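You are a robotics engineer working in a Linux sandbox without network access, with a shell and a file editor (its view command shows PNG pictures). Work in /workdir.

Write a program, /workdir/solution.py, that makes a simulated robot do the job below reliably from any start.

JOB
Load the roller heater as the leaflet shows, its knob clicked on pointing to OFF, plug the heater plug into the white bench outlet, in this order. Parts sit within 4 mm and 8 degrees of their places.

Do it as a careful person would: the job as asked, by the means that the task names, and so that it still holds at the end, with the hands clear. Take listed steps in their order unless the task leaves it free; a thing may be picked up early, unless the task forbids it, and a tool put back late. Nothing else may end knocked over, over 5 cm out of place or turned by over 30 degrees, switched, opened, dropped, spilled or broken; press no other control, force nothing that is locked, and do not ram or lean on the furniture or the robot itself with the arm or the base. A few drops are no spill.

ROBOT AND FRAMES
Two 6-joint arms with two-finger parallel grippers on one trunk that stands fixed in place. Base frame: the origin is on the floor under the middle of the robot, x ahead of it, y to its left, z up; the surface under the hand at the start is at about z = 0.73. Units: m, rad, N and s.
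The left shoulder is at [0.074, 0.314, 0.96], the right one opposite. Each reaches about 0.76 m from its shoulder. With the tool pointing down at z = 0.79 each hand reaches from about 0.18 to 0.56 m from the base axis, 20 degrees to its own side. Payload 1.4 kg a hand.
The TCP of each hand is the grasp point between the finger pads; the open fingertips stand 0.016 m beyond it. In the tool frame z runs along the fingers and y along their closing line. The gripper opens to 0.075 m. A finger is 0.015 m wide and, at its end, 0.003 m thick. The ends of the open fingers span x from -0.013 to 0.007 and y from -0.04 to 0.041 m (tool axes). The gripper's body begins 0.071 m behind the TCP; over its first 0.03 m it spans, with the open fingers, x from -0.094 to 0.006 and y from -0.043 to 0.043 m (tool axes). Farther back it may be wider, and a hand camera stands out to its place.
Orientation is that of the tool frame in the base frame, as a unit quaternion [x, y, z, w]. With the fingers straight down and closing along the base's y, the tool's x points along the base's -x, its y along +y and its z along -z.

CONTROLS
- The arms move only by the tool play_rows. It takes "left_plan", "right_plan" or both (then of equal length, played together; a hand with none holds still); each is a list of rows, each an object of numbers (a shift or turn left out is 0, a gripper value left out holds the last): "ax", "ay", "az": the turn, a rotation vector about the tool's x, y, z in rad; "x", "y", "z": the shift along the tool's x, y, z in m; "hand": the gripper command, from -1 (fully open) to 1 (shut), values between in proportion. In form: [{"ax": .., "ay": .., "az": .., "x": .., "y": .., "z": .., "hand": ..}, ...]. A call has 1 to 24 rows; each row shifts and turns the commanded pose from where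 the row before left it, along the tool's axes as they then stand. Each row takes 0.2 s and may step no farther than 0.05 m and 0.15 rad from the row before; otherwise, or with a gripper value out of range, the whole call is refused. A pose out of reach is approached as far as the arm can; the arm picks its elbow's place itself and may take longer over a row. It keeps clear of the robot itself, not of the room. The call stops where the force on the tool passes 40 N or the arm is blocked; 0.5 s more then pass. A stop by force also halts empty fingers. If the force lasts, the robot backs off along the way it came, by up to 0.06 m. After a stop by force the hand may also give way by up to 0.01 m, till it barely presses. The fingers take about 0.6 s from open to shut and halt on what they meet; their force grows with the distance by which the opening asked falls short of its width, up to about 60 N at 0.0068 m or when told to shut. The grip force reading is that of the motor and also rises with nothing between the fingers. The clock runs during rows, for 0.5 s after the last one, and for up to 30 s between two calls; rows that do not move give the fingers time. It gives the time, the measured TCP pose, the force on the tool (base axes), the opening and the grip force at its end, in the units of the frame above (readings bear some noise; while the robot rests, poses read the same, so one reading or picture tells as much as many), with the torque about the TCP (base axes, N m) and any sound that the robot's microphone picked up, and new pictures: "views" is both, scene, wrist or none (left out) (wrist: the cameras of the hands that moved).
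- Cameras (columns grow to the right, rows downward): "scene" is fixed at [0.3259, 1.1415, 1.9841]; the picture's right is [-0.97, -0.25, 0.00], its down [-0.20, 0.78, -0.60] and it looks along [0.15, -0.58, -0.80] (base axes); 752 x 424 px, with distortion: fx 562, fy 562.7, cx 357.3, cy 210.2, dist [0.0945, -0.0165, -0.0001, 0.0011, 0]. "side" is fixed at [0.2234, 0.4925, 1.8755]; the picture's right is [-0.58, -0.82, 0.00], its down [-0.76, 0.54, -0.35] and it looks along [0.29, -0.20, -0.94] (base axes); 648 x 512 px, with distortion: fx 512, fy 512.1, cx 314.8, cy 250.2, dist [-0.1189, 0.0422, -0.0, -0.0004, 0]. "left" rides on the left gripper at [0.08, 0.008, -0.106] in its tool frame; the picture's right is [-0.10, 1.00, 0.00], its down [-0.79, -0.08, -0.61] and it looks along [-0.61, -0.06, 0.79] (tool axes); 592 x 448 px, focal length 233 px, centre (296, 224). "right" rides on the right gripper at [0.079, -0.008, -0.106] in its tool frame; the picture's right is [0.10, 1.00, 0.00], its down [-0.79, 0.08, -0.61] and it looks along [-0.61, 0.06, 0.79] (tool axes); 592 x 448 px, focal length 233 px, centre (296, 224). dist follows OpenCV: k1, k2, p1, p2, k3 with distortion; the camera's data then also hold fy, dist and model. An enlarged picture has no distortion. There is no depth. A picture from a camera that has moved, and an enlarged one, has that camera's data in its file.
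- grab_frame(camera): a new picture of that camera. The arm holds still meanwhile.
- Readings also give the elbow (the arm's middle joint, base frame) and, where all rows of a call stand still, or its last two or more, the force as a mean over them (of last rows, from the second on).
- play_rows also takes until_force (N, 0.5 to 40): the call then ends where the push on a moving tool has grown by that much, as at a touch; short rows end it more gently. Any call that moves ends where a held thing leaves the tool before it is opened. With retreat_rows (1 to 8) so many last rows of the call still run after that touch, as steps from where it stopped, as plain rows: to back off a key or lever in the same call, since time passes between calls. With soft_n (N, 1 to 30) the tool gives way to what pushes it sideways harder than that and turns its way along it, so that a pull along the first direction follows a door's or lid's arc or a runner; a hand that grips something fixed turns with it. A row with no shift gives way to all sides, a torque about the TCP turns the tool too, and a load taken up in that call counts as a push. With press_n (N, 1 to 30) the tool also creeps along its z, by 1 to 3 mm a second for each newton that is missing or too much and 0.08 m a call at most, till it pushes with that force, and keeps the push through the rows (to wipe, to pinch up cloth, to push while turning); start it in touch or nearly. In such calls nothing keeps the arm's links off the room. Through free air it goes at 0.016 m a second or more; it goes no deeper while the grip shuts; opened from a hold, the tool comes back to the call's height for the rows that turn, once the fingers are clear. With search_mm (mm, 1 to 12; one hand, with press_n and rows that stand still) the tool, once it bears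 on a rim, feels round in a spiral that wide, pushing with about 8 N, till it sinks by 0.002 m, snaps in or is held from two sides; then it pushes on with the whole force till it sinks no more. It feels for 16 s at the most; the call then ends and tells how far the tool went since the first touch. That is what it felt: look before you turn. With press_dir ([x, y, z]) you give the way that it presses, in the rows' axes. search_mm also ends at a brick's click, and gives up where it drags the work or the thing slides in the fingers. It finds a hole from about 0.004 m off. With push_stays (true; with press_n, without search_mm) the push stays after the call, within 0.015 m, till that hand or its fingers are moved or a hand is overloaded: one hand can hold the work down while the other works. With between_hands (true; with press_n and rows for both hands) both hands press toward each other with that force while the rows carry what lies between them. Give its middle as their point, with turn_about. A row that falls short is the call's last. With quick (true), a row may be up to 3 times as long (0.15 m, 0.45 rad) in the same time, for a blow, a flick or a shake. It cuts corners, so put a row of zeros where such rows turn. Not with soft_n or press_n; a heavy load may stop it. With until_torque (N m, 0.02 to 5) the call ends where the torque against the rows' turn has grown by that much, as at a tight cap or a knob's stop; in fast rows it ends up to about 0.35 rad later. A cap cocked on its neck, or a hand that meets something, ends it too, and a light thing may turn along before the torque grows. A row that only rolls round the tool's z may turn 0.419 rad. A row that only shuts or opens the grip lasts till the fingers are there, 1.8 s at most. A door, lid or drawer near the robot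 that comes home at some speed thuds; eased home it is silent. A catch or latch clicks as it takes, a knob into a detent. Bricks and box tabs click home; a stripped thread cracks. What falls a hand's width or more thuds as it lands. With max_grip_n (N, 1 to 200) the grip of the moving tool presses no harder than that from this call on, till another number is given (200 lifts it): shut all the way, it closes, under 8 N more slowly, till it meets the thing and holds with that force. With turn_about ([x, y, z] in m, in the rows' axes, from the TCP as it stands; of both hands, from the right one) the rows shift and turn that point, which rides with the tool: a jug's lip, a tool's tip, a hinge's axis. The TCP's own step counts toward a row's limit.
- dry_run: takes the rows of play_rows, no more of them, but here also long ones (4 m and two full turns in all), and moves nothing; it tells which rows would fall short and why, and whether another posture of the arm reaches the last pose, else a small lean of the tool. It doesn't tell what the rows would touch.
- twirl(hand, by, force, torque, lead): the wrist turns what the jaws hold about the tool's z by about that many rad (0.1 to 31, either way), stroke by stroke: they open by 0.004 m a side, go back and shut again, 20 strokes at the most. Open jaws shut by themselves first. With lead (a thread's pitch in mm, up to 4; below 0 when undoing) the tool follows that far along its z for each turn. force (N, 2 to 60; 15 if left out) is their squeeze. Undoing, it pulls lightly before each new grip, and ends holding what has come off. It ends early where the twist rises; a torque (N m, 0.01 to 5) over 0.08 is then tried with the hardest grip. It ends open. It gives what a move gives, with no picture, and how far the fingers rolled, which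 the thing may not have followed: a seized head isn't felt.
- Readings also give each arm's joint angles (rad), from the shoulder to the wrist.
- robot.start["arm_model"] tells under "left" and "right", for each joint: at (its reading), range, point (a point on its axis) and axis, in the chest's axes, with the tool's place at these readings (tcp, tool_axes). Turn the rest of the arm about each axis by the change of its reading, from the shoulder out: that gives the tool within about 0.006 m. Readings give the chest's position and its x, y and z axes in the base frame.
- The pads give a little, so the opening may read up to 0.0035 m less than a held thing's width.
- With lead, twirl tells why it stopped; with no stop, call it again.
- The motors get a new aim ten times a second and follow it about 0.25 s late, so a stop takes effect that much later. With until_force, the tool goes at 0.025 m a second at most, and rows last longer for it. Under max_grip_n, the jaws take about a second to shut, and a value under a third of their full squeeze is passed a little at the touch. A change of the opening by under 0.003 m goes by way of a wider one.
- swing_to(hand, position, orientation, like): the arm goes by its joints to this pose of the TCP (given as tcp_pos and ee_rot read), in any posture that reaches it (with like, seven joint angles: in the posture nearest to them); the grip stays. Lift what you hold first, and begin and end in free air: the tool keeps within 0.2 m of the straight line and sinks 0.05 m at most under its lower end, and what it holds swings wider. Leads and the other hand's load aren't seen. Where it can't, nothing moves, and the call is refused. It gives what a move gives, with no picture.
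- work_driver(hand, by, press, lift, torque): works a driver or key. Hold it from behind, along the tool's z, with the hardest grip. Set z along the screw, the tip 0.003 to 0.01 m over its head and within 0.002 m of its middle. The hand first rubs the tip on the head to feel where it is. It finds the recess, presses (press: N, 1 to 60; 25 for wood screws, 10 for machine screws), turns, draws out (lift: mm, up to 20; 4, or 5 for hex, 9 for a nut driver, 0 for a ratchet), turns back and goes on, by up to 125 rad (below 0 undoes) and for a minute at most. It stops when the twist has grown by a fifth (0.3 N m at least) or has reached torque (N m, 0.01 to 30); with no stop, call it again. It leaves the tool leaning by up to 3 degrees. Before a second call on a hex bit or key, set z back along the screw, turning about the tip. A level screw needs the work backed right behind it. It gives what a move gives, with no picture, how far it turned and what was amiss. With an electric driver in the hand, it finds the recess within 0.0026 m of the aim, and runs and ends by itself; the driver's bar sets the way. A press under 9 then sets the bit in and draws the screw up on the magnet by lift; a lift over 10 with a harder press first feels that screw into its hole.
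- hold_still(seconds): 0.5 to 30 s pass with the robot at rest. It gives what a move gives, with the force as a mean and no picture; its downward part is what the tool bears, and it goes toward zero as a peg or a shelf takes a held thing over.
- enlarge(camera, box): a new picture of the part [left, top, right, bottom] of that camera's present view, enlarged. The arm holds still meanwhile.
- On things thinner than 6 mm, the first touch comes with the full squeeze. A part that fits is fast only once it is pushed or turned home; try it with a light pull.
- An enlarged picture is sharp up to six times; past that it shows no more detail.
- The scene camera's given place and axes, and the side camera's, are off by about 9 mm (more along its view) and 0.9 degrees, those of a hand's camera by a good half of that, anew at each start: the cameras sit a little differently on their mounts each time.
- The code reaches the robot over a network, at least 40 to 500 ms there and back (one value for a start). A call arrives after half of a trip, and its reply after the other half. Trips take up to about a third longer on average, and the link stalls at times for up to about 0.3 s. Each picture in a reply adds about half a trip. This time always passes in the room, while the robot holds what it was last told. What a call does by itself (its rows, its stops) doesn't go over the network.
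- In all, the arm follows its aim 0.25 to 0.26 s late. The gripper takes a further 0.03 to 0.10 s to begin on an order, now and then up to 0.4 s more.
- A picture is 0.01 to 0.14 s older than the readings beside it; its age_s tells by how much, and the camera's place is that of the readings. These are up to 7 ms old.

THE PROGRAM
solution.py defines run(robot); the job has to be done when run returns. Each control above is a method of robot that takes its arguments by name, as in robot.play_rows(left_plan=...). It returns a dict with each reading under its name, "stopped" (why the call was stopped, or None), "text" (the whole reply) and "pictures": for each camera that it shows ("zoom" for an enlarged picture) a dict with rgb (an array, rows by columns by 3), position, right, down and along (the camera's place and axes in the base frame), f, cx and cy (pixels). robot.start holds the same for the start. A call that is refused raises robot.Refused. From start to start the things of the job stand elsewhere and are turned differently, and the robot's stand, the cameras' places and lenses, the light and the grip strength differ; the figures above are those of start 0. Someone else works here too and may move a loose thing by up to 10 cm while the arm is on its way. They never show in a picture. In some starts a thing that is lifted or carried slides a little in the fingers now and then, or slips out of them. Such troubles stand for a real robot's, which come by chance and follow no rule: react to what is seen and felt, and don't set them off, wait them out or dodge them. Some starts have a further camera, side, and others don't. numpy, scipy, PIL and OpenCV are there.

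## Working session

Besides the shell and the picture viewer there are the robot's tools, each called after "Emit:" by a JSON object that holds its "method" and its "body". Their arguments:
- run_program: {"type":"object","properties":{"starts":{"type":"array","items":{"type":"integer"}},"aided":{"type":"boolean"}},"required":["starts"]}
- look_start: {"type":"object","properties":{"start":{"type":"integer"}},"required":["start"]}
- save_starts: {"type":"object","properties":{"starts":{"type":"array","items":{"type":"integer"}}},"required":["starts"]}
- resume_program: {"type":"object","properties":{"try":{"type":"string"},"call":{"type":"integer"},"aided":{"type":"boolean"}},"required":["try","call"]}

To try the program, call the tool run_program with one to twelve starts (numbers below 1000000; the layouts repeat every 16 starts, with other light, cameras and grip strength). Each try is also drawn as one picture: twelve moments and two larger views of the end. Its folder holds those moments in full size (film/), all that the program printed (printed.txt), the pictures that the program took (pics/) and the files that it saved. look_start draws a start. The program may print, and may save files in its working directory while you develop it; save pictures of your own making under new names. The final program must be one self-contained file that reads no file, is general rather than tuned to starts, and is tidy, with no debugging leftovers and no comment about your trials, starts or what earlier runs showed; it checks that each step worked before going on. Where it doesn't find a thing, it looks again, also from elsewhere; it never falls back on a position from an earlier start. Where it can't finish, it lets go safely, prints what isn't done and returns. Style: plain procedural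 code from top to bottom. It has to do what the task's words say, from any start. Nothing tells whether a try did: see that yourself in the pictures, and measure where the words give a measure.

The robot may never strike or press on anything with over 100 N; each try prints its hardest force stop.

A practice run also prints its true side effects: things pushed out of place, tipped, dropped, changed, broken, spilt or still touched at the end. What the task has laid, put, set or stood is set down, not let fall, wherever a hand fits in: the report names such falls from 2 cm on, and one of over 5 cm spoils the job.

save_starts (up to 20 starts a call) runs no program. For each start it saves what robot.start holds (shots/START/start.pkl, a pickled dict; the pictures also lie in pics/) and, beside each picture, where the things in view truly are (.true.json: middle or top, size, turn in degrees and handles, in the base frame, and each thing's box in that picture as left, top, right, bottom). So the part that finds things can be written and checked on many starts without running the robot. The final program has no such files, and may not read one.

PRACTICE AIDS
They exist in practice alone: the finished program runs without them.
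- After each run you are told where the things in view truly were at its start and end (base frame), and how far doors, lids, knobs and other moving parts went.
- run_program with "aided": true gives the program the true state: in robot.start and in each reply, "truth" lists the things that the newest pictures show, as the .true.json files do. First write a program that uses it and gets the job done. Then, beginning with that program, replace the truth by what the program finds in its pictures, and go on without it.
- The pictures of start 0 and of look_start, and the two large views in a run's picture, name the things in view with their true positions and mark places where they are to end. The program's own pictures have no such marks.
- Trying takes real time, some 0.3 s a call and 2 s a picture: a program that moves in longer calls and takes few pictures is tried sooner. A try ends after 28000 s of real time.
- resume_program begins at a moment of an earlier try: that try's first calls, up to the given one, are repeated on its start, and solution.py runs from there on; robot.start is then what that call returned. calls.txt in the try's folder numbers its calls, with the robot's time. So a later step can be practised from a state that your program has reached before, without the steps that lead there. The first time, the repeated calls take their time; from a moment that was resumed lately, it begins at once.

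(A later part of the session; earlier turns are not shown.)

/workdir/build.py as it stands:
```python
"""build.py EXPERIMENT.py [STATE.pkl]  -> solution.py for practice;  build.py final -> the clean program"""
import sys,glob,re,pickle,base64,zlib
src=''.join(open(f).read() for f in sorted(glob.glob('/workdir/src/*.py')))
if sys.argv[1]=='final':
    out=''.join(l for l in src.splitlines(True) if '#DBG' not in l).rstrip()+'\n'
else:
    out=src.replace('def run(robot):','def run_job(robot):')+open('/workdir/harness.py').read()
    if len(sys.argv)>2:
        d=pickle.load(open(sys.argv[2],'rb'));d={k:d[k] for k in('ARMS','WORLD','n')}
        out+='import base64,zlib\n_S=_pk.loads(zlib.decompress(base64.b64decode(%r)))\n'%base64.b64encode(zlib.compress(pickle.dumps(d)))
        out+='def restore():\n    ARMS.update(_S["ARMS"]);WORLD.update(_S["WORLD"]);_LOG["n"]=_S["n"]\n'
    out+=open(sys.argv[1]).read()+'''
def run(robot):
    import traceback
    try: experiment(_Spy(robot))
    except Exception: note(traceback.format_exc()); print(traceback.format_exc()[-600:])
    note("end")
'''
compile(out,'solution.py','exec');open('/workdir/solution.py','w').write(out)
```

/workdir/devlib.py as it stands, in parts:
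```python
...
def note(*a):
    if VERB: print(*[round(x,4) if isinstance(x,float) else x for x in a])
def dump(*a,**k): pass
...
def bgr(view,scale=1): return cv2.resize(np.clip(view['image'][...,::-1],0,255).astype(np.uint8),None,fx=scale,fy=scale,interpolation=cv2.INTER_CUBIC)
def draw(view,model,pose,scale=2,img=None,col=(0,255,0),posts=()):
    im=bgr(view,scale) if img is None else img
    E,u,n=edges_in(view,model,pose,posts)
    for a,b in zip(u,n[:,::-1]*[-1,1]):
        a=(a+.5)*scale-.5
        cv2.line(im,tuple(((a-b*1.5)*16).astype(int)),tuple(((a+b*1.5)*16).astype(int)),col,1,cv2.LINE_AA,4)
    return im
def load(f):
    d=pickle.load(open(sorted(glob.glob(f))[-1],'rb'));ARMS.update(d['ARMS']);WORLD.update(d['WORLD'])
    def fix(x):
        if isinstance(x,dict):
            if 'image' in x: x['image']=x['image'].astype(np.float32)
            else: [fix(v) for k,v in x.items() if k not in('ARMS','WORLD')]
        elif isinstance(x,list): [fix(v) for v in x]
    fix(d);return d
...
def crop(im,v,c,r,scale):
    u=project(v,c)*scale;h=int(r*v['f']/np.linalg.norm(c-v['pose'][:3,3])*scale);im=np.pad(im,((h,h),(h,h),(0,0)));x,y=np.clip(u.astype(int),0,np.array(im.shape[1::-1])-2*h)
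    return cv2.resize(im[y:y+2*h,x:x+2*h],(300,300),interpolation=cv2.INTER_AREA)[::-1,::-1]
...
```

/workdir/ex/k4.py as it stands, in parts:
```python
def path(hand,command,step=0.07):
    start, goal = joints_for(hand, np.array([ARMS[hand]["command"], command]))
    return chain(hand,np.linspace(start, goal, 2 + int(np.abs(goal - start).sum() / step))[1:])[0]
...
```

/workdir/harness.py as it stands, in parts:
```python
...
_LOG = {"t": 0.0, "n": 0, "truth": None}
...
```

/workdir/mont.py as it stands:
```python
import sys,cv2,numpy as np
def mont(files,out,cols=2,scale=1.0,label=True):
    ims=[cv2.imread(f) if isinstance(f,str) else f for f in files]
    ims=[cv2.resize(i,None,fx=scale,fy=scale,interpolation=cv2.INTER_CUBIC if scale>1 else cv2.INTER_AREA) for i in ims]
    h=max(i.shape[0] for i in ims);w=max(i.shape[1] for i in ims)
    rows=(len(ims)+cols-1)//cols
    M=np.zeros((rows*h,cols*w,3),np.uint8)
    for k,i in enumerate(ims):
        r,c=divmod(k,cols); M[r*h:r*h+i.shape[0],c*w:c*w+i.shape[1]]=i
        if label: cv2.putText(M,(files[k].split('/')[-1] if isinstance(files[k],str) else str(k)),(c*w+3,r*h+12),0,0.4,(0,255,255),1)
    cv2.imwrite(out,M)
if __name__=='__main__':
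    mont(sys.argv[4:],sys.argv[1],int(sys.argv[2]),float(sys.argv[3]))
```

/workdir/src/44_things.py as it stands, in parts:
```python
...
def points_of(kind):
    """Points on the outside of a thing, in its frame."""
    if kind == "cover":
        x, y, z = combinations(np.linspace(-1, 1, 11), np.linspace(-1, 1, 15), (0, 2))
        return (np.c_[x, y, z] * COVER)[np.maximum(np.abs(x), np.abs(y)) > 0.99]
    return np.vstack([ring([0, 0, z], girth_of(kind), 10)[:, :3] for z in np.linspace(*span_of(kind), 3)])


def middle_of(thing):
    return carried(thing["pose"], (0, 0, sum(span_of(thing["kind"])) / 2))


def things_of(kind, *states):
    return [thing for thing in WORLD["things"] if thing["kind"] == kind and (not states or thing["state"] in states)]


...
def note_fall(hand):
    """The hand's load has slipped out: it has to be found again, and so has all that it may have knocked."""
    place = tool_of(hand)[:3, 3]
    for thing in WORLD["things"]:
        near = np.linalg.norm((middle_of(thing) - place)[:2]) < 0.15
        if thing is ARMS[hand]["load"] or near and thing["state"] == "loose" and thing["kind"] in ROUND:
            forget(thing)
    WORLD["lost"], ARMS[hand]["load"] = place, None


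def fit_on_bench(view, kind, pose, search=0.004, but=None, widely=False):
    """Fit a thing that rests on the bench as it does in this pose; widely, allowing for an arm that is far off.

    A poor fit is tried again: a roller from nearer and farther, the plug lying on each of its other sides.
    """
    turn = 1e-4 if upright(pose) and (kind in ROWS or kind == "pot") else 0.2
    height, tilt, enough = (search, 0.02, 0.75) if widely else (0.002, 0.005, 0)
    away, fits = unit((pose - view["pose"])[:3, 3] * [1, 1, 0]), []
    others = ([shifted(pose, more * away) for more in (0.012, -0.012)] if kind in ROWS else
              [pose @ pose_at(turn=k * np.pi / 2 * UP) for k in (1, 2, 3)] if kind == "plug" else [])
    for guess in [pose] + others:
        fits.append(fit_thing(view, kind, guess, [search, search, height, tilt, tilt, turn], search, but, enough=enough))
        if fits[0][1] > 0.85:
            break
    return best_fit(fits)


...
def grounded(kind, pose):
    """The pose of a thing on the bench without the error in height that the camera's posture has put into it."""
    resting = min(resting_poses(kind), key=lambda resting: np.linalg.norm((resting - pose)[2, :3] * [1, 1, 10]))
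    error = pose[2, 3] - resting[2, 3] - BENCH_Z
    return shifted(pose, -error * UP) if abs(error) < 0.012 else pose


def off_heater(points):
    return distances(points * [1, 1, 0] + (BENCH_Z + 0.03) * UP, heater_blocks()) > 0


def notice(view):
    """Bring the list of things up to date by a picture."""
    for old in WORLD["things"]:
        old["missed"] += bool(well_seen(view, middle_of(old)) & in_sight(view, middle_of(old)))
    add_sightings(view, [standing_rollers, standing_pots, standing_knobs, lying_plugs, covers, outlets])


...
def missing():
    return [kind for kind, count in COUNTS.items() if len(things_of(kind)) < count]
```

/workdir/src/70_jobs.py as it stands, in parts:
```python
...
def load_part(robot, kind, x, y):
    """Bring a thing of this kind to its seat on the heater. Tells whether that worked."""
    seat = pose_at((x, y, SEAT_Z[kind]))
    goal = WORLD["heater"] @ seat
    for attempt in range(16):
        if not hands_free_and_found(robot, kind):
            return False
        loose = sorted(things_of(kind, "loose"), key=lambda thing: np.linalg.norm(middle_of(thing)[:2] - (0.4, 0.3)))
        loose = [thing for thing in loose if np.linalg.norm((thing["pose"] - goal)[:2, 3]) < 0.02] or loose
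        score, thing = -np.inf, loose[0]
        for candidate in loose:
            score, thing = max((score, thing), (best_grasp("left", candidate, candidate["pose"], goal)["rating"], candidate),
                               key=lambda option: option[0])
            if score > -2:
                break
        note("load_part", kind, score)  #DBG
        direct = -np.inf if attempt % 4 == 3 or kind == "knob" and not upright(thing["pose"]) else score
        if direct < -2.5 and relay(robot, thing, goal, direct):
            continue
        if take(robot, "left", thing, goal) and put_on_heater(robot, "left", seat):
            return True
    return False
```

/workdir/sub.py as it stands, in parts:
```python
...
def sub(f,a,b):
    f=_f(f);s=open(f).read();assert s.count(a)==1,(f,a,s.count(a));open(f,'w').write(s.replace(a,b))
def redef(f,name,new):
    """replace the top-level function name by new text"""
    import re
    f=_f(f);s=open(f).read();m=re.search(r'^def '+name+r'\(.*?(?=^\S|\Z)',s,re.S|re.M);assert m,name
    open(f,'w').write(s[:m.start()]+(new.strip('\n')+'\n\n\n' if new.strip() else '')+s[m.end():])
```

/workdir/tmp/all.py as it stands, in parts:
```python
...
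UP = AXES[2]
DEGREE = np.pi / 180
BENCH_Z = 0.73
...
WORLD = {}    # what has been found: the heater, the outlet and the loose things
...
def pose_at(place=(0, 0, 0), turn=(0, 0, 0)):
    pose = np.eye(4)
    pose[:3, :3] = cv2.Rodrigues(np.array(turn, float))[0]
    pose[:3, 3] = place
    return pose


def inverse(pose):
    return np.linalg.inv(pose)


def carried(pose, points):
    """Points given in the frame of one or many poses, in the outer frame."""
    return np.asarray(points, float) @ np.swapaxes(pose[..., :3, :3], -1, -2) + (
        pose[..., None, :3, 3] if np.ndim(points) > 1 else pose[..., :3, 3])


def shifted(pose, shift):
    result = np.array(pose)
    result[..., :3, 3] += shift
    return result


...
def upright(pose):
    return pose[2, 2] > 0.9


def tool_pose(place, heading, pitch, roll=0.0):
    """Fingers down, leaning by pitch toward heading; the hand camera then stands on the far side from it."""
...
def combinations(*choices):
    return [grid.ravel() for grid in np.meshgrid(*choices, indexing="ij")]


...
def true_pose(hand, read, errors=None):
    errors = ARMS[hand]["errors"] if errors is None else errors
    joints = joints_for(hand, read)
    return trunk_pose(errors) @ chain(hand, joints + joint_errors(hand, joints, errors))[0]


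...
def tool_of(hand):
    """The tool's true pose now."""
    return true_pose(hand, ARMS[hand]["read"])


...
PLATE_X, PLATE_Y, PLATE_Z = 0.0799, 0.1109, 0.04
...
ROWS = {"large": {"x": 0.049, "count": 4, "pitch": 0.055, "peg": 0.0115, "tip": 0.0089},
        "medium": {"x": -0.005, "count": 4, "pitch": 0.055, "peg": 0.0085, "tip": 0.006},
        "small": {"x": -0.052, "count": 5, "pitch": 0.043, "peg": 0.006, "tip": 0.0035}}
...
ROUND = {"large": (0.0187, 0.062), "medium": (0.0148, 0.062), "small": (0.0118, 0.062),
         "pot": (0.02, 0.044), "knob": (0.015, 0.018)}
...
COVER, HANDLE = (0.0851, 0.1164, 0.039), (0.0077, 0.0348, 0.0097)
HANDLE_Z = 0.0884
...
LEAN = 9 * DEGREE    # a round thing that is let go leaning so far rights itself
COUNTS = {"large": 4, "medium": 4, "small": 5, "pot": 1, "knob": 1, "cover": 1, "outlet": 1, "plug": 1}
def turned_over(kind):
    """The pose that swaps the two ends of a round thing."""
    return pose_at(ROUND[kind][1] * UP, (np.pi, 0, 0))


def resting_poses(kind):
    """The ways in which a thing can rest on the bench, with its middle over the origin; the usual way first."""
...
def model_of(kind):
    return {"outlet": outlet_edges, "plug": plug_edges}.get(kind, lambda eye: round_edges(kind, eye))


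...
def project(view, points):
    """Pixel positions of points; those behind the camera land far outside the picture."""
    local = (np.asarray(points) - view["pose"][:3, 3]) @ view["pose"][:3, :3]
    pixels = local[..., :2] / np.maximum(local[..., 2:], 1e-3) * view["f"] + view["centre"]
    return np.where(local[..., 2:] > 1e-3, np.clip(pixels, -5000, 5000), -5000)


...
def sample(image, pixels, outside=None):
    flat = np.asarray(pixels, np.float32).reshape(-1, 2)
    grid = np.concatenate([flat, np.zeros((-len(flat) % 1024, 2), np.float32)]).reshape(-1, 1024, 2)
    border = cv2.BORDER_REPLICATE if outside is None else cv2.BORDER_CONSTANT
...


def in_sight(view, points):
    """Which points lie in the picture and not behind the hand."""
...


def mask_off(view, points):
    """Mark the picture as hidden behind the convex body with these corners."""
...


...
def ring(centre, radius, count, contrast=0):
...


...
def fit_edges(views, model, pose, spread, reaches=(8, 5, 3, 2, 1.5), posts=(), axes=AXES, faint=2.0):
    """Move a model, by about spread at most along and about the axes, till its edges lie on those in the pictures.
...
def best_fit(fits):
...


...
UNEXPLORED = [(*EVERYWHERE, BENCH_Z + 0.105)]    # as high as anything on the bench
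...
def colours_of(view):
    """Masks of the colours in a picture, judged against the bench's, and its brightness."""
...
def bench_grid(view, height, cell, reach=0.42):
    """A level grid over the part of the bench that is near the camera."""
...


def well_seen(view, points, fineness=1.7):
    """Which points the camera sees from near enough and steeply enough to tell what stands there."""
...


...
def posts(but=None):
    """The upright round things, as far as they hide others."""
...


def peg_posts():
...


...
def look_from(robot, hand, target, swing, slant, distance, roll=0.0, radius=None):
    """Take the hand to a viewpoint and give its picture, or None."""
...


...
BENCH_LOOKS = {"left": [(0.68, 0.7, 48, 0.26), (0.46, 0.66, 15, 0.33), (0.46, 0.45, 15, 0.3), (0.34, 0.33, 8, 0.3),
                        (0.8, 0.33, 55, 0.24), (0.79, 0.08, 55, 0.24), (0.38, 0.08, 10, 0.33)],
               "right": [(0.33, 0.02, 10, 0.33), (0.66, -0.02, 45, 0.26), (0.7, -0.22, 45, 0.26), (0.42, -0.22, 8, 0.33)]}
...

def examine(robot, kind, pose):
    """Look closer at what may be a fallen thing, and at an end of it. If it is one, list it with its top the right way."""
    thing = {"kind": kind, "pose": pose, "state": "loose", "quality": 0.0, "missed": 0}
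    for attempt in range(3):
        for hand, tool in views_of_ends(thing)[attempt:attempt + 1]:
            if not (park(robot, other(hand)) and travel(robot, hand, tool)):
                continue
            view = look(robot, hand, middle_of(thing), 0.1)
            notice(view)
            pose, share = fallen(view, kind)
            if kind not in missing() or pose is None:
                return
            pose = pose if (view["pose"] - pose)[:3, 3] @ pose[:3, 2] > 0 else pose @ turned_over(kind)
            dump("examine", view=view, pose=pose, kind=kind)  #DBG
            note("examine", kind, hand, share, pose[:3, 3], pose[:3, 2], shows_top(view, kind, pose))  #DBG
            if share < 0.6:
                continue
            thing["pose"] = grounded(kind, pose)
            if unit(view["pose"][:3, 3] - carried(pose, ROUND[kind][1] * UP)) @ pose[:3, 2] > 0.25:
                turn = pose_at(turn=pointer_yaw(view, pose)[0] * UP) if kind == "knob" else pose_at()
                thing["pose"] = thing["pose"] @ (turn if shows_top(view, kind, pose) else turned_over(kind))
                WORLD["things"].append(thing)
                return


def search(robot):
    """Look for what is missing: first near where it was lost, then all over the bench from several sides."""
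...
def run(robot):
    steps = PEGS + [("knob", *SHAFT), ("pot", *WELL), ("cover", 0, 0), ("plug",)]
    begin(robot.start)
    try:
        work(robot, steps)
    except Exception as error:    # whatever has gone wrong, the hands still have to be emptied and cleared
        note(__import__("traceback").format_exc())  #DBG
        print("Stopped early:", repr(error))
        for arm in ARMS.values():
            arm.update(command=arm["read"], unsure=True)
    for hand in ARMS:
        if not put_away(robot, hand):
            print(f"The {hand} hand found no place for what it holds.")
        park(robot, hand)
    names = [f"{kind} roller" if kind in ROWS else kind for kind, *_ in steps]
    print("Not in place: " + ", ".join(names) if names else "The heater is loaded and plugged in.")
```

```bash
cd /workdir && cat src/30_vision.py devlib.py sub.py lg.sh; for s in 513 514 515 517; do echo == $s; ./lg.sh 045_start$s "DROP\|GONE\|FAILED\|examine\|relay\| lost " 130 | head -14; done
```

```text
# ---------------------------------------------------------------- pictures

def project(view, points):
    """Pixel positions of points; those behind the camera land far outside the picture."""
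    local = (np.asarray(points) - view["pose"][:3, 3]) @ view["pose"][:3, :3]
    pixels = local[..., :2] / np.maximum(local[..., 2:], 1e-3) * view["f"] + view["centre"]
    return np.where(local[..., 2:] > 1e-3, np.clip(pixels, -5000, 5000), -5000)


def ray(view, pixel):
    return unit(view["pose"][:3, :3] @ np.r_[(np.asarray(pixel) - view["centre"]) / view["f"], 1])


def sample(image, pixels, outside=None):
    flat = np.asarray(pixels, np.float32).reshape(-1, 2)
    grid = np.concatenate([flat, np.zeros((-len(flat) % 1024, 2), np.float32)]).reshape(-1, 1024, 2)
    border = cv2.BORDER_REPLICATE if outside is None else cv2.BORDER_CONSTANT
    values = cv2.remap(image, grid, None, cv2.INTER_LINEAR, borderMode=border, borderValue=(outside or 0,) * 3)
    return values.reshape((-1,) + image.shape[2:])[:len(flat)].reshape(np.shape(pixels)[:-1] + image.shape[2:])


def in_sight(view, points):
    """Which points lie in the picture and not behind the hand."""
    return sample(view["mask"], project(view, points), outside=255) == 0


def mask_off(view, points):
    """Mark the picture as hidden behind the convex body with these corners."""
    cv2.fillConvexPoly(view["mask"], cv2.convexHull(project(view, points).astype(np.int32)), 255)


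def mask_hand(view, tool, gap):
    for sign in (-1, 1):
        for part in (FINGER[:2], FINGER[1:]):
            mask_off(view, carried(tool, [(x, sign * (gap / 2 + y), z + 0.0015) for z, back, thick in part
                                          for x in (back, 0.0075) for y in (-0.0015, thick + 0.0015)]))
    wide = max(gap / 2 + 0.03, 0.048)
    mask_off(view, carried(tool, np.transpose(combinations((-0.094, 0.008), (-wide, wide), (-0.055, -0.1)))))


def view_from(hand, picture, read, gap):
    """A hand camera's picture with the camera's true pose, and the hand masked off."""
    tool = true_pose(hand, read)
    view = {"hand": hand, "read": read, "tool": tool, "f": picture["f"],
            "centre": np.array([picture["cx"], picture["cy"]]) - 0.5,
            "pose": tool @ camera_mount(hand, ARMS[hand]["errors"]),
            "image": cv2.GaussianBlur(picture["rgb"].astype(np.float32), (0, 0), 0.7),
            "mask": np.pad(np.zeros(np.array(picture["rgb"].shape[:2]) - 6, np.uint8), 3, constant_values=255)}
    mask_hand(view, tool, gap)
    return view


def camera_mount(hand, errors):
    return ARMS[hand]["mount"] @ pose_at(errors[12:15], errors[15:18])


def given_pose(picture):
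    axes = Rotation.from_matrix(np.transpose([picture["right"], picture["down"], picture["along"]]))
    return pose_at(picture["position"], axes.as_rotvec())


def look(robot, hand, around=None, radius=0.06):
    """A new picture of the hand's camera with the arm at rest, enlarged on a place if one is given."""
    arm = ARMS[hand]
    take_readings(robot.hold_still(seconds=0.6))
    whole, box = np.array(arm["picture size"]), None
    if around is not None:
        local = carried(inverse(tool_of(hand) @ camera_mount(hand, arm["errors"])), around)
        depth = max(local[2], 0.03)
        zoom = min(whole[1] / (2 * arm["f"] * radius / depth), 6)
        size = np.round(whole / zoom)
        corner = np.round(np.clip(local[:2] / depth * arm["f"] + (whole - size) / 2, 0, whole - size))
        box = [int(v) for v in (*corner, *(corner + size))] if zoom > 1.15 else None
    for _ in range(3):
        reply = robot.enlarge(camera=hand, box=box) if box else robot.grab_frame(camera=hand)
        picture = reply["pictures"]["zoom" if box else hand]
        crept = np.linalg.norm(picture["position"] - (arm["raw"] @ arm["mount"])[:3, 3])
        if crept < 0.003:
            break
        note("crept", crept)  #DBG
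        take_readings(robot.hold_still(seconds=0.5))
    return view_from(hand, picture, arm["read"], arm["gap"])


def recalibrated(view):
    """An earlier picture with the camera's pose by the present calibration."""
    tool = true_pose(view["hand"], view["read"])
    return dict(view, tool=tool, pose=tool @ camera_mount(view["hand"], ARMS[view["hand"]]["errors"]))


def level_grid(low, high, z, cell):
    """Points of a level plane, in rows along x and columns along y."""
    xs, ys = np.arange(low[0], high[0], cell), np.arange(low[1], high[1], cell)
    return np.stack(np.broadcast_arrays(xs[:, None], ys[None, :], z), -1)


def laid_flat(view, grid):
    """The picture's colours at the points of a grid, and where the grid is in sight."""
    pixels = project(view, grid)
    return sample(view["image"], pixels), sample(view["mask"], pixels, outside=255) == 0


def disc(radius, cell, hole=-1.0):
    """A filter that averages over a disc or a ring."""
    span = np.arange(-int(radius / cell) - 1, int(radius / cell) + 2) * cell
    distance = np.hypot(span[:, None], span[None, :])
    weights = np.clip((radius - distance) / cell + 0.5, 0, 1) * np.clip((distance - hole) / cell + 0.5, 0, 1)
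    return (weights / weights.sum()).astype(np.float32)


def averaged(image, kernel):
    return cv2.filter2D(image.astype(np.float32), -1, kernel, borderType=cv2.BORDER_CONSTANT)


def peaks(score, least, apart):
    """Cells of the highest scores, at least so many cells apart, best first."""
    score = np.array(score, np.float32)
    found = []
    while score.max() > least and len(found) < 30:
        cell = np.unravel_index(score.argmax(), score.shape)
        found.append(cell)
        cv2.circle(score, (int(cell[1]), int(cell[0])), int(apart), -1e9, -1)
    return found


# ---------------------------------------------------------------- fitting a model's edges to pictures
# A model is a function of the eye's place that gives the edges seen from there, one row for each sample:
# point, direction along the edge, outward direction, and +1 if it is brighter outside, -1 if darker, else 0.

def edges(points, along, outward, contrast=0):
    points = np.atleast_2d(points)
    return np.hstack([points, np.broadcast_to(along, points.shape), np.broadcast_to(outward, points.shape),
                      np.full((len(points), 1), contrast)])


def line(start, end, outward, count, contrast=0):
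    start, end = np.array(start, float), np.array(end, float)
    points = start + (end - start) * ((np.arange(count) + 0.5) / count)[:, None]
    return edges(points, unit(end - start), np.array(outward, float), contrast)


def ring(centre, radius, count, contrast=0):
    angles = (np.arange(count) + 0.5) * 2 * np.pi / count
    outward = np.stack([np.cos(angles), np.sin(angles), 0 * angles], 1)
    return edges(centre + radius * outward, outward[:, [1, 0, 2]] * [-1, 1, 0], outward, contrast)


def rectangle(x0, x1, y0, y1, z, corner, counts, contrast=0):
    return np.vstack([line([x, y0 + corner, z], [x, y1 - corner, z], [sign, 0, 0], counts[0], contrast)
                      for x, sign in ((x0, -1), (x1, 1))] +
                     [line([x0 + corner, y, z], [x1 - corner, y, z], [0, sign, 0], counts[1], contrast)
                      for y, sign in ((y0, -1), (y1, 1))])


def flanks(x, y, radius, z0, z1, eye, count, contrast=0):
    """The two outlines of an upright cylinder."""
    toward = np.arctan2(eye[1] - y, eye[0] - x)
    spread = np.arccos(min(radius / max(np.hypot(eye[0] - x, eye[1] - y), 1e-6), 1))
    sides = [np.array([np.cos(angle), np.sin(angle), 0]) for angle in (toward - spread, toward + spread)]
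    return np.vstack([line(radius * side + [x, y, z0], radius * side + [x, y, z1], side, count, contrast)
                      for side in sides])


def box_outline(centre, half, rounding, eye, count, contrast=0):
    """The outline of a box with rounded edges."""
    inner, rows = np.array(half) - rounding, [np.zeros((0, 10))]
    for along, a, b in ((0, 1, 2), (1, 2, 0), (2, 0, 1)):
        for signs in ((-1, -1), (-1, 1), (1, -1), (1, 1)):
            middle = np.array(centre, float)
            middle[[a, b]] += inner[[a, b]] * signs
            sight = eye - middle
            spread = np.arccos(min(rounding / max(np.hypot(sight[a], sight[b]), 1e-6), 1))
            for angle in np.arctan2(sight[b], sight[a]) + np.array([-spread, spread]):
                if np.cos(angle) * signs[0] > 0 and np.sin(angle) * signs[1] > 0:
                    outward, end = np.cos(angle) * AXES[a] + np.sin(angle) * AXES[b], inner[along] * AXES[along]
                    start = middle + rounding * outward
                    rows.append(line(start - end, start + end, outward, count[along], contrast))
    return np.vstack(rows)


def facing(rows, eye):
    return ((eye - rows[:, :3]) * rows[:, 6:9]).sum(1) > 0


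def behind_box(rows, eye, centre, half):
    sight = np.linspace(0.0005, 0.15, 100)[:, None, None] * unit(eye - rows[:, :3]) + rows[:, :3]
    return (np.abs(sight - centre) < half).all(2).any(0)


def behind_posts(points, eye, posts):
    """Which points are hidden by upright cylinders (x, y, radius, foot, top) that they are no part of."""
    if len(posts) == 0:
        return np.zeros(len(points), bool)
    x, y, radius, foot, top = np.asarray(posts, float).T
    dx, dy, dz = (eye - points).T[:, :, None]
    px, py, pz = points[:, 0, None] - x, points[:, 1, None] - y, points[:, 2, None]
    a, b, squared = dx * dx + dy * dy + 1e-12, px * dx + py * dy, px * px + py * py
    root = np.sqrt(np.maximum(b * b - a * (squared - (radius + 0.0005) ** 2), 0))
    dz = np.where(np.abs(dz) < 1e-6, 1e-6, dz)
    at_foot, at_top = (foot - pz) / dz, (top + 0.0005 - pz) / dz
    enters = np.maximum(np.maximum((-b - root) / a, np.minimum(at_foot, at_top)), 0)
    leaves = np.minimum(np.minimum((-b + root) / a, np.maximum(at_foot, at_top)), 1)
    own = (squared < (radius + 0.0015) ** 2) & (pz > foot - 0.001) & (pz < top + 0.001)
    own &= (squared > (radius - 0.0015) ** 2) | (pz > top - 0.001)
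    return ((leaves > enters) & ~own).any(1)


def edges_in(view, model, pose, posts=()):
    """A model's visible edges: their rows, pixels and outward normals in the picture."""
    eye = view["pose"][:3, 3]
    rows = model(carried(inverse(pose), eye))
    points = carried(pose, rows[:, :3])
    seen = in_sight(view, points) & ~behind_posts(points, eye, posts)
    rows, points = rows[seen], points[seen]
    pixels = project(view, points)
    along, outward = (project(view, points + 1e-4 * rows[:, k:k + 3] @ pose[:3, :3].T) - pixels for k in (3, 6))
    normals = unit(along[:, ::-1] * [-1, 1])
    return rows, pixels, normals * np.where((outward * normals).sum(1) < 0, -1, 1)[:, None]


def nearest_edges(view, pixels, normals, contrast, reach):
    """Along each normal: how many pixels away the best edge within reach lies, and its strength."""
    steps = np.arange(-int(2 * reach) - 3, int(2 * reach) + 4) / 2
    across = pixels[:, None] + normals[:, None] * steps[None, :, None]
    along = normals[:, None, ::-1] * [-1, 1]
    colours = sum(sample(view["image"], across + k * along) for k in (-1.2, 0, 1.2)) / 3
    slope, steps = (colours[:, 3:] - colours[:, :-3]) / 1.5, (steps[3:] + steps[:-3]) / 2
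    strength = np.where(contrast[:, None] * slope.sum(2) < 0, 0, np.linalg.norm(slope, axis=2) / 3 ** 0.5)
    peak = (strength[:, 1:-1] >= strength[:, 2:]) & (strength[:, 1:-1] > strength[:, :-2])
    nearness = np.exp(-0.5 * (steps[1:-1] / (0.7 * reach)) ** 2)
    best = (np.sqrt(np.minimum(strength[:, 1:-1], 40)) * peak * nearness).argmax(1) + 1
    row = np.arange(len(pixels))
    before, top, after = (strength[row, best + k] for k in (-1, 0, 1))
    fraction = np.clip(0.5 * (before - after) / np.minimum(before - 2 * top + after, -1e-6), -1, 1)
    return steps[best] + fraction / 2, top * peak[row, best - 1]


def fit_edges(views, model, pose, spread, reaches=(8, 5, 3, 2, 1.5), posts=(), axes=AXES, faint=2.0):
    """Move a model, by about spread at most along and about the axes, till its edges lie on those in the pictures.

    Gives the pose, the share of the visible edges that were met, and the information matrix of the pose.
    """
    weight = np.kron(np.eye(2), axes) / np.asarray(spread, float)
    start, prior = pose, weight @ weight.T
    for reach in reaches:
        matches = []
        for view in views:
            rows, pixels, normals = edges_in(view, model, pose, posts)
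            if len(rows) >= 6:
                away, strength = nearest_edges(view, pixels, normals, rows[:, 9], reach)
                matches.append((view, rows[:, :3], pixels + normals * away[:, None], normals,
                                np.clip((strength - faint) / (3 * faint), 0, 1)))
        if not matches:
            return start, 0.0, prior
        trust = np.concatenate([match[4] for match in matches])
        for sharpness in (2.5, 3.0, 3.5, 4.0):
            slopes, misses = [], []
            for view, local, targets, normals, _ in matches:
                points = carried(pose, local)
                pixels = project(view, points)
                camera = view["pose"][:3, :3]
                depth = (points - view["pose"][:3, 3]) @ camera[:, 2]
                slope = np.c_[normals * view["f"], -((pixels - view["centre"]) * normals).sum(1)] @ camera.T
                slope /= depth[:, None]
                slopes.append(np.hstack([slope, np.cross(points - pose[:3, 3], slope)]))
                misses.append(((targets - pixels) * normals).sum(1))
            slopes, misses = np.vstack(slopes), np.concatenate(misses)
            scale = max(0.5, reach / sharpness)
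            weights = trust / (1 + (misses / scale) ** 2) ** 2 / (2 * scale) ** 2
            information = slopes.T @ (slopes * weights[:, None]) + prior
            pose = nudged(pose, np.linalg.solve(information,
                                                slopes.T @ (weights * misses) - prior @ change_to(pose, start)))
    return pose, float(((np.abs(misses) < 0.8) & (trust > 0)).mean()), information


def best_fit(fits):
    return max(fits, key=lambda fit: fit[1])


def fit_or_seek(view, model, pose, spread, search, posts, axes=AXES, enough=0.75):
    """Fit a model that should be off by search at most; if that goes badly, seek it three times as far off."""
    widest = max(search * view["f"] / np.linalg.norm(pose[:3, 3] - view["pose"][:3, 3]), 3)
    reaches = np.geomspace(widest, 1.5, 2 + int(np.log(widest / 1.5) / 0.45))
    fitted, share, _ = fit_edges([view], model, pose, spread, reaches, posts, axes)
    if share < enough:
        shift = (swung_onto_edges(view, model, pose, 2 * int(1.5 * widest), posts=posts) - pose)[:3, 3]
        second, second_share, _ = fit_edges([view], model, shifted(pose, shift), spread, reaches, posts, axes)
        if second_share > share:
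            return second, second_share
    return fitted, share


def swung_onto_edges(view, model, pose, span, rolls=(0.0,), posts=()):
    """Coarse search: swing the model about the camera, by up to span pixels, onto the picture's edges."""
    soft = cv2.GaussianBlur(view["image"], (0, 0), 1.4)
    gradient = np.dstack([cv2.Sobel(soft, cv2.CV_32F, 1, 0), cv2.Sobel(soft, cv2.CV_32F, 0, 1)]) / 24
    gradient = np.pad(gradient, ((span, span), (span, span), (0, 0)))
    steps = np.arange(0, 2 * span + 1, 2)
    eye = pose_at(view["pose"][:3, 3])
    best, best_score = pose, -1
    for roll in rolls:
        rolled = eye @ pose_at(turn=roll * unit(pose[:3, 3] - eye[:3, 3])) @ inverse(eye) @ pose
        rows, pixels, normals = edges_in(view, model, rolled, posts)
        if len(rows) < 6:
            continue
        score = np.zeros((len(steps), len(steps)))
        for (column, row), (nx, ny), contrast in zip(np.round(pixels).astype(int), normals, rows[:, 9]):
            patch = gradient[row:row + 2 * span + 1:2, column:column + 2 * span + 1:2]
            across, along = patch[..., :3] * nx + patch[..., 3:] * ny, patch[..., 3:] * nx - patch[..., :3] * ny
            strength = np.maximum((np.abs(across) - np.abs(along)).sum(2), 0)
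            score += strength / (strength + 6) * (contrast * across.sum(2) >= 0) / len(rows)
        if score.max() > best_score:
            row, column = np.unravel_index(score.argmax(), score.shape)
            middle = pixels.mean(0)
            swing = np.cross(ray(view, middle), ray(view, middle + steps[[column, row]] - span))
            best, best_score = eye @ pose_at(turn=swing) @ inverse(eye) @ rolled, score.max()
    return best


import glob,pickle,json,sys,time
def _load():
    s=''.join(open(f).read() for f in sorted(glob.glob('/workdir/src/*.py')))
    open('/workdir/tmp/all.py','w').write(s)
    return compile(s,'/workdir/tmp/all.py','exec')
exec(_load())
from mont import mont
np.set_printoptions(precision=3,suppress=True,linewidth=200)
TR=pickle.load(open('/workdir/truth.pkl','rb'))
VERB=True
def note(*a):
    if VERB: print(*[round(x,4) if isinstance(x,float) else x for x in a])
def dump(*a,**k): pass
def loadlog(d): return pickle.load(open(d+'/log.pkl','rb'))
def start_of(s): return pickle.load(open(f'/workdir/shots/{s%16}/start.pkl','rb'))
def read_of(r,h): return pose_at(r[h+"_tcp_pos"],Rotation.from_quat(r[h+"_ee_rot"]).as_rotvec())
def bgr(view,scale=1): return cv2.resize(np.clip(view['image'][...,::-1],0,255).astype(np.uint8),None,fx=scale,fy=scale,interpolation=cv2.INTER_CUBIC)
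def draw(view,model,pose,scale=2,img=None,col=(0,255,0),posts=()):
    im=bgr(view,scale) if img is None else img
    E,u,n=edges_in(view,model,pose,posts)
    for a,b in zip(u,n[:,::-1]*[-1,1]):
        a=(a+.5)*scale-.5
        cv2.line(im,tuple(((a-b*1.5)*16).astype(int)),tuple(((a+b*1.5)*16).astype(int)),col,1,cv2.LINE_AA,4)
    return im
def load(f):
    d=pickle.load(open(sorted(glob.glob(f))[-1],'rb'));ARMS.update(d['ARMS']);WORLD.update(d['WORLD'])
    def fix(x):
        if isinstance(x,dict):
            if 'image' in x: x['image']=x['image'].astype(np.float32)
            else: [fix(v) for k,v in x.items() if k not in('ARMS','WORLD')]
        elif isinstance(x,list): [fix(v) for v in x]
    fix(d);return d
def truth(s,name): return [t for t in TR[s%16] if name in t['name']]
def sub(f,a,b):
    f='/workdir/src/'+f if '/' not in f else f
    s=open(f).read();assert s.count(a)==1,(f,a,s.count(a));open(f,'w').write(s.replace(a,b))
def shape_fit(groups,make,H,names,reaches=(8,6,4,3,2,2),sig=.003,faint=2.):
    """groups: dicts view,pose,spread ; make(H)->model whose row count doesn't depend on small changes of H"""
    H=dict(H)
    for g in groups: g.setdefault('start',g['pose'])
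    for reach in reaches:
        M=make(H);Ms=[make({**H,k:H[k]+1e-6}) for k in names];As=np.eye(len(names))/sig**2;bs=np.zeros(len(names))
        for g in groups:
            v=g['view'];pose,g['share'],A=fit_edges([v],M,g['pose'],g['spread'],(reach,),g.get('posts',()),faint=faint);g['pose']=pose
            if g['share']<.15: continue
            eye=carried(inverse(pose),v['pose'][:3,3]);E=M(eye);rows,u,n=edges_in(v,M,pose,g.get('posts',()))
            keys={tuple(r):i for i,r in enumerate(E)};idx=[keys[tuple(r)] for r in rows]
            off,st=nearest_edges(v,u,n,rows[:,9],reach);X=carried(pose,rows[:,:3])
            G=np.stack([((project(v,X+1e-5*e)-u)*n).sum(1)/1e-5 for e in np.eye(3)],1)
            Js=[]
            for m in Ms:
                E2=m(eye);Js.append((G*((E2[idx,:3]-rows[:,:3])@pose[:3,:3].T)).sum(1)/1e-6 if len(E2)==len(E) else np.zeros(len(rows)))
            Js=np.stack(Js,1);Js[np.abs(Js)>5e4]=0;J=np.hstack([G,np.cross(X-pose[:3,3],G),Js]);s=max(.5,reach/3)
            w=np.clip((st-faint)/(3*faint),0,1)/(1+(off/s)**2)**2/(2*s)**2
            A=J.T@(J*w[:,None]);b=J.T@(w*off);P=np.diag(1/np.array(g['spread'])**2);A[:6,:6]+=P;b[:6]-=P@change_to(pose,g['start'])
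            K=np.linalg.solve(A[:6,:6],A[:6,6:]);As+=A[6:,6:]-A[6:,:6]@K;bs+=b[6:]-K.T@b[:6]
        for k,x in zip(names,np.linalg.solve(As,bs)): H[k]+=x
    print(np.round([g['share'] for g in groups],2),{k:round(float(H[k])*1e3,2) for k in names})
    return H
def closeups(name):
    for s in (2,9,12,15):
        d=load(f'runs/009_start{s}/d*close.pkl')
        for v in d['close'][name]:
            if v: yield s,v
def crop(im,v,c,r,scale):
    u=project(v,c)*scale;h=int(r*v['f']/np.linalg.norm(c-v['pose'][:3,3])*scale);im=np.pad(im,((h,h),(h,h),(0,0)));x,y=np.clip(u.astype(int),0,np.array(im.shape[1::-1])-2*h)
    return cv2.resize(im[y:y+2*h,x:x+2*h],(300,300),interpolation=cv2.INTER_AREA)[::-1,::-1]
def layout(s):
    begin(start_of(s));WORLD.update(pickle.load(open('/workdir/tmp/lay.pkl','rb'))[s])
import glob
def _f(f): return glob.glob('/workdir/src/'+f+'*')[0] if '/' not in f else f
def sub(f,a,b):
    f=_f(f);s=open(f).read();assert s.count(a)==1,(f,a,s.count(a));open(f,'w').write(s.replace(a,b))
def redef(f,name,new):
    """replace the top-level function name by new text"""
    import re
    f=_f(f);s=open(f).read();m=re.search(r'^def '+name+r'\(.*?(?=^\S|\Z)',s,re.S|re.M);assert m,name
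    open(f,'w').write(s[:m.start()]+(new.strip('\n')+'\n\n\n' if new.strip() else '')+s[m.end():])
#!/bin/bash
# lg.sh RUN PATTERN
grep -h "${2:-.}" runs/$1*/log.txt | sed 's/^ *[0-9.]* //; s/ c[0-9]* / /; s/  */ /g; s/\[ /[/g' | cut -c1-${3:-170}
== 513
#85 relay -2.9142 left (array([0.43, 0.31, 0.73]), array([-0., -0., 1.]))
#121 text: DROP large 12
#122 lost left large 0.0713 [0.57 0.3 0.89]
#122 resync left DROP row 12 (left hand): the held thing left the tool [-1.4 0.8 -0.4]
#238 text: GONE large
#363 relay -0.8454 left (array([0.43, 0.31, 0.73]), array([-0., -0., 1.]))
== 514
#94 text: DROP large 14
#95 lost left large 0.0712 [0.55 0.12 0.88]
#95 resync left DROP row 14 (left hand): the held thing left the tool [-1.3 0.7 0. ]
#217 text: GONE large
#250 text: DROP large 10
#251 lost left large 0.0707 [0.49 -0.05 0.87]
#251 resync left DROP row 10 (left hand): the held thing left the tool [0.4 0.4 -0.7]
#304 text: FAILED large
== 515
#94 text: DROP large 9
#95 lost left large 0.0715 [0.43 0.19 0.86]
#95 resync left DROP row 9 (left hand): the held thing left the tool [-1.4 0.3 0.3]
#104 examine large right 0.8667 [0.35 0.24 0.75] [0.74 -0.68 0. ] False
#178 relay -1.9033 left (array([0.41, 0.29, 0.73]), array([0., -0., 1.]))
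#186 text: DROP large 15
#187 lost left large 0.0711 [0.37 0.26 0.85]
#187 resync left DROP row 15 (left hand): the held thing left the tool [-0.9 0.1 -1. ]
#194 examine large left 0.9 [0.42 0.22 0.75] [-0.33 0.94 0. ] True
#194 relay -2.2946 left (array([0.41, 0.29, 0.73]), array([0., -0., 1.]))
#275 text: DROP medium 20
#276 lost left medium 0.0715 [0.53 0.13 0.87]
#276 resync left DROP row 20 (left hand): the held thing left the tool [-0.6 -0.3 -0.9]
#399 text: DROP small 8
== 517
#153 relay -2.0601 left (array([0.4 , 0.27, 0.73]), array([0., 0., 1.]))
#161 text: DROP large 20
#162 lost left large 0.0717 [0.61 0.38 0.9 ]
#162 resync left DROP row 20 (left hand): the held thing left the tool [0.6 -0.4 0.3]
#275 text: GONE large
#275 text: FAILED large
```

```bash
cd /workdir && cat > e5.py <<'E'
from sub import *
redef('42','unexplained','''
def unexplained(view, kind):
    """+1 where the picture has the colour of this kind of thing and -1 where it has another.

    It is 0 where the picture tells nothing: behind the hand, on known things and on what may be a white mark.
    """
    covered, corners = dict(view, mask=view["mask"].copy()), np.transpose(combinations(*[(-1, 1)] * 3))
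    bodies = [carried(thing["pose"], 1.3 * corners * HANDLE + HANDLE_Z * UP if thing["kind"] == "cover"
                      else points_of(thing["kind"])) for thing in WORLD["things"] if thing["state"] != "held"]
    if kind == "knob":
        bodies.append(carried(WORLD["heater"], corners * (PLATE_X, PLATE_Y, 0.002) + PLATE_Z * UP))
        bodies += [corners * (radius, radius, (top - foot) / 2) + (x, y, (top + foot) / 2) for x, y, radius, foot, top in peg_posts()]
    for points in bodies:
        if in_sight(view, points).any():
            mask_off(covered, points)
    colours = colours_of(view)
    return (2 * colours["black" if kind == "knob" else kind] + colours["white"] - 1) * (covered["mask"] == 0)


def inside_of(kind):
    radius, height = ROUND[kind]
    return np.vstack([ring([0, 0, z], radius - 0.003, 8)[:, :3] for z in np.linspace(0.002, height - 0.002, 4)])


def colour_at(views, colours, points):
    return np.mean([sample(colour, project(view, points), outside=0) for view, colour in zip(views, colours)], 0)


def likeliest(views, colours, kind, trials, places):
    """Of these trial poses of a round thing, shifted to these places, those that its colour speaks for; either end up."""
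    if not len(places):
        return []
    scores = np.array([colour_at(views, colours, places[:, None] + carried(trial, inside_of(kind))).mean(1) for trial in trials])
    poses = []
    while scores.max() > 0.15 and len(poses) < 12:
        k, best = np.unravel_index(scores.argmax(), scores.shape)
        poses += [shifted(trials[k], places[best]) @ ends for ends in (pose_at(), turned_over(kind))]
        scores[k, np.linalg.norm(places - places[best], axis=1) < 0.03] = 0
    return poses
''')
redef('42','fallen','''
def fallen(view, kind):
    """Find a round thing on the bench by its colour alone; its ends may be swapped. Gives its fit, or None and 0."""
    radius, height = ROUND[kind]
    colours, grid = [unexplained(view, kind)], bench_grid(view, min(radius, height / 2), 0.004)
    likely = (colour_at([view], colours, grid) > 0.5) & well_seen(view, grid) & off_heater(grid)
    trials = [pose_at(turn=yaw * UP) @ resting_poses(kind)[2] for yaw in np.arange(0, 180, 10) * DEGREE] + [pose_at()]
    poses = likeliest([view], colours, kind, trials, grid[likely] * [1, 1, 0] + BENCH_Z * UP)
    return best_fit([(None, 0)] + [fit_on_bench(view, kind, pose, widely=True) for pose in poses])


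def perched(views, kind, near):
    """Likewise for one that rests on or against other things near a place, from pictures taken from several sides."""
    colours, span = [unexplained(view, kind) for view in views], np.arange(-0.15, 0.15, 0.004)
    grid = np.transpose(combinations(near[0] + span, near[1] + span, BENCH_Z + np.arange(0.008, 0.14, 0.004)))
    support = colour_at(views, colours, grid)
    trials = tool_pose((0, 0, 0), *(angle * DEGREE for angle in combinations(np.arange(0, 180, 15), np.arange(15, 180, 15))))
    trials = np.concatenate([trials, [pose_at()]]) @ pose_at(-ROUND[kind][1] / 2 * UP)
    poses = likeliest(views, colours, kind, trials, grid[support >= max(np.sort(support)[-1500], 0.3)])
    return best_fit([(None, 0)] + [fit_edges(views, model_of(kind), pose, [0.005] * 3 + [0.15] * 3, (5, 3.5, 2.5, 2, 1.5),
                                             posts() + peg_posts())[:2] for pose in poses])
''')
E
python e5.py && cat > t87.py <<'E'
exec(open('devlib.py').read())
import re,os
def cases(run):
    for d in sorted(glob.glob(f'runs/{run}')):
        for l in open(d+'/log.txt'):
            m=re.search(r'#(\d+) c\d+ lost \w+ (\w+)',l)
            if m and m[2] in ROUND:
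                fs=[f for f in sorted(glob.glob(d+'/d*_search.pkl')) if int(m[1])<=int(os.path.basename(f)[1:5])<int(m[1])+30][:3]
                if len(fs)==3: yield d,m[2],fs
ims=[]
for d,kind,fs in cases(sys.argv[1]):
    views=[load(f)['view'] for f in fs]
    if kind not in missing(): continue
    t=time.time();pose,share=perched(views,kind,WORLD['lost'])
    print(d,kind,round(share,2),None if pose is None else ((inverse(WORLD['heater'])@pose)[:3,3],pose[:3,2]),round(time.time()-t,1))
    c=carried(pose,ROUND[kind][1]/2*UP) if pose is not None else np.r_[WORLD['lost'][:2],.79]
    ims.append(np.hstack([crop(draw(v,model_of(kind),pose,3) if pose is not None else bgr(v,3),v,c,.07,3) for v in views]))
if len(ims)%2: ims.append(0*ims[0])
cv2.imwrite('tmp/o.png',cv2.resize(np.vstack([np.hstack(ims[i:i+2]) for i in range(0,len(ims),2)]),None,fx=.8,fy=.8,interpolation=cv2.INTER_AREA))
E
python t87.py '045*'
```

```text
runs/045_start513 large 0.68 (array([-0.05 , -0.084,  0.106]), array([ 0.01 , -0.012, -1.   ])) 1.2
runs/045_start514 large 0.92 (array([-0.049, -0.147,  0.098]), array([ 0.003,  0.   , -1.   ])) 1.2
runs/045_start515 knob 0.34 (array([-0.001, -0.117,  0.029]), array([ 0.211,  0.974, -0.086])) 1.1
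runs/045_start517 large 0.32 (array([ 0.106, -0.04 ,  0.049]), array([ 0.437, -0.731, -0.524])) 0.9
```

View /workdir/tmp/o.png

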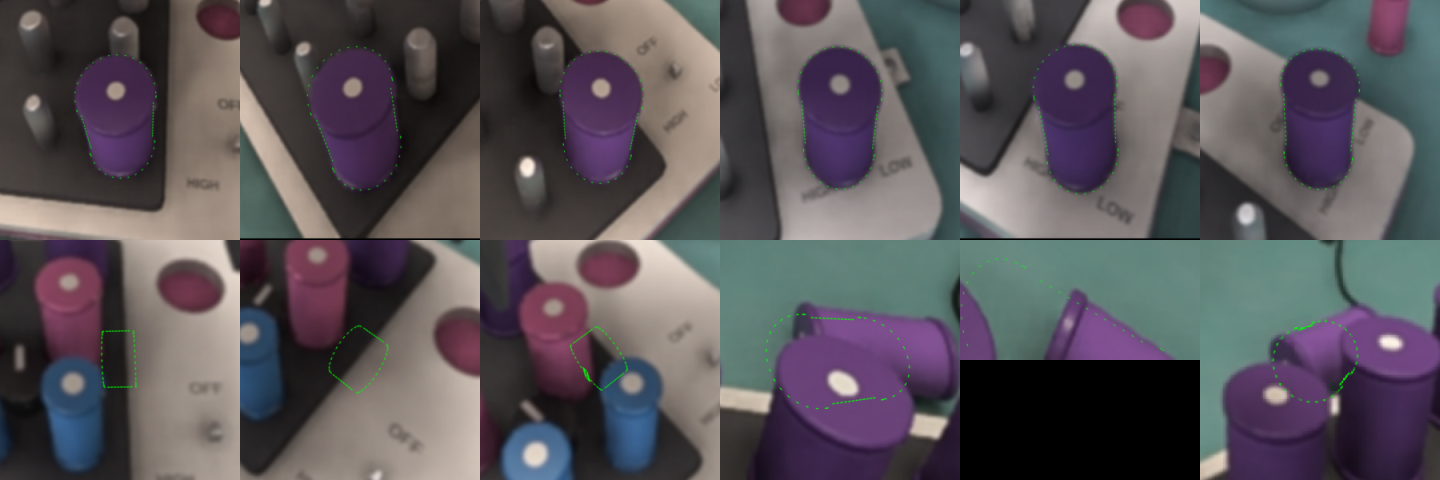

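```bash
cd /workdir && cat > e6.py <<'E'
from sub import *
redef('45','search','''
def look_for_missing(robot, looks):
    """Take these looks at the bench as long as something is missing. Gives the pictures."""
    views = []
    for hand, place, swing, slant, distance in looks:
        if not missing():
            break
        note("search", missing(), hand, place, swing)  #DBG
        WORLD["unexplored"] = UNEXPLORED
        view = look_from(robot, hand, (*place, BENCH_Z + 0.03), swing, slant, distance)
        if view is not None:
            views.append(view)
            notice(view)
            dump("search", view=view)  #DBG
            for kind in ROUND:
                if kind in missing():
                    examine(robot, kind, *fallen(view, kind))
    return views


def search(robot):
    """Look for what is missing: first near where it was lost, then all over the bench from several sides."""
    near = WORLD["lost"]
    if near is not None:
        hand = "left" if near[1] > -0.05 else "right"
        views = look_for_missing(robot, [(hand, near[:2], swing, 25, 0.28) for swing in (0, 40, -40)])
        for kind in ROUND:
            if kind in missing() and len(views) > 1:
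                examine(robot, kind, *perched(views, kind, near))
    look_for_missing(robot, [(hand, (x, y), swing, slant + more, distance) for swing, more in ((25, 5), (-25, 5), (0, -8))
                             for hand in ARMS for x, y, slant, distance in BENCH_LOOKS[hand][::-1]])
    WORLD.update(unexplored=[], lost=None)
''')
sub('45','def examine(robot, kind, pose):','def examine(robot, kind, pose, share):')
sub('45','''    for attempt in range(3):
        for hand, tool in views_of_ends''','''    note("suspect", kind, share, None if pose is None else (pose[:3, 3], pose[:3, 2]))  #DBG
    for attempt in range(3 if share > 0.4 else 0):
        for hand, tool in views_of_ends''')
sub('45','''            pose, share = fallen(view, kind)
            if kind not in missing() or pose is None:
                return
''','''            pose, share = best_fit([fallen(view, kind)] + [fit_at_rest(view, kind, thing["pose"] @ ends, widely=True)
                                                           for ends in (pose_at(), turned_over(kind))])
            if kind not in missing() or pose is None or not has_colour(view, kind, pose):
                return
''')
sub('42','''def likeliest(''','''def has_colour(view, kind, pose):
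    return colour_at([view], [unexplained(view, kind)], carried(pose, inside_of(kind))).mean() > 0.1


def likeliest(''')
sub('44','"""Fit a thing that rests on the bench as it does in this pose;','"""Fit a thing that rests as it does in this pose;')
sub('44','''    return shifted(pose, -error * UP) if abs(error) < 0.012 else pose''','''    askew = abs(np.subtract(*np.arccos(np.clip([pose[2, 2], resting[2, 2]], -1, 1))))
    return shifted(pose, -error * UP) if abs(error) < 0.012 and askew < LEAN else pose''')
sub('44','''    place = tool_of(hand)[:3, 3]
    for thing in WORLD["things"]:
        near''','''    print(f"The {name_of(ARMS[hand]['load']['kind'])} slipped out of the {hand} hand.")
    place = tool_of(hand)[:3, 3]
    for thing in WORLD["things"]:
        near''')
sub('44','''def things_of(''','''def name_of(kind):
    return f"{kind} roller" if kind in ROWS else kind


def things_of(''')
sub('90','''[f"{kind} roller" if kind in ROWS else kind for kind, *_ in steps]''','''[name_of(kind) for kind, *_ in steps]''')
sub('70','''[thing for thing in loose if np.linalg.norm((thing["pose"] - goal)[:2, 3]) < 0.02] or loose''','''[thing for thing in loose if not off_heater(middle_of(thing)[None])[0]] or loose''')
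E
python e6.py && sed -i 's/fit_on_bench/fit_at_rest/g' src/*.py && cat > ex/drop3.py <<'E'
def experiment(robot):
    """practice only: open the fingers over the heater now and then"""
    rng=np.random.default_rng(int(abs(robot.start["pictures"]["left"]["rgb"].astype(float).sum())))
    real=robot._r;state={"armed":False}
    class Dropper:
        start=real.start;Refused=real.Refused
        def __getattr__(s,name): return getattr(real,name)
        def play_rows(s,**k):
            key="left_plan" if "left_plan" in k else "right_plan";hand=key[:-5];rows=k[key];load=ARMS[hand]["load"]
            if state["armed"] and load is not None and len(rows)>=8:
                poses=[ARMS[hand]["command"]]
                for r in rows[:0:-1]: poses.insert(0,poses[0]@inverse(pose_at([r[a] for a in "xyz"],[r["a"+a] for a in "xyz"])))
                over=[i for i,p in enumerate(poses) if i>3 and (~off_heater(carried(true_pose(hand,p)@load["offset"],points_of(load["kind"])))).mean()>0.3]
                if over:
                    state["armed"]=False;n=min(int(rng.choice(over)),len(rows)-1)
                    real.play_rows(**{key:(rows[:n]+[dict(rows[n],hand=-1.0)]+rows[n+1:n+2]+[{}])[:24]});_LOG["n"]+=1
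                    r=dict(real.play_rows(**{key:[{}]}));r["stopped"]=f"DROP row {n} ({hand} hand): the held thing left the tool"
                    note("text: DROP",load["kind"],n,len(rows))
                    return r
            return real.play_rows(**k)
    robot._r=Dropper()
    lp=globals()["load_part"]
    def lp2(robot,kind,x,y):
        state["armed"]=rng.random()<(0.2 if kind in ROWS else 0.9)
        if not lp(robot,kind,x,y):
            note("text: FAILED",kind)
            for t in things_of(kind,"loose"):
                if not upright(t["pose"]) or not off_heater(middle_of(t)[None])[0]: t["state"]="placed"
            WORLD["lost"]=None
        return True
    se=globals()["search"];lm=globals()["look_for_missing"]
    def se2(robot):
        se(robot)
        for kind in missing(): note("text: GONE",kind);COUNTS[kind]=len(things_of(kind))
    globals().update(load_part=lp2,plug_in=lambda r:True,search=se2,look_for_missing=lambda r,l:lm(r,l[:11]),print=lambda *a,**k:__import__("builtins").print(*a,**k) if k else None)
    run_job(robot)
E
python build.py ex/drop3.py
```

```text
(no output)
```

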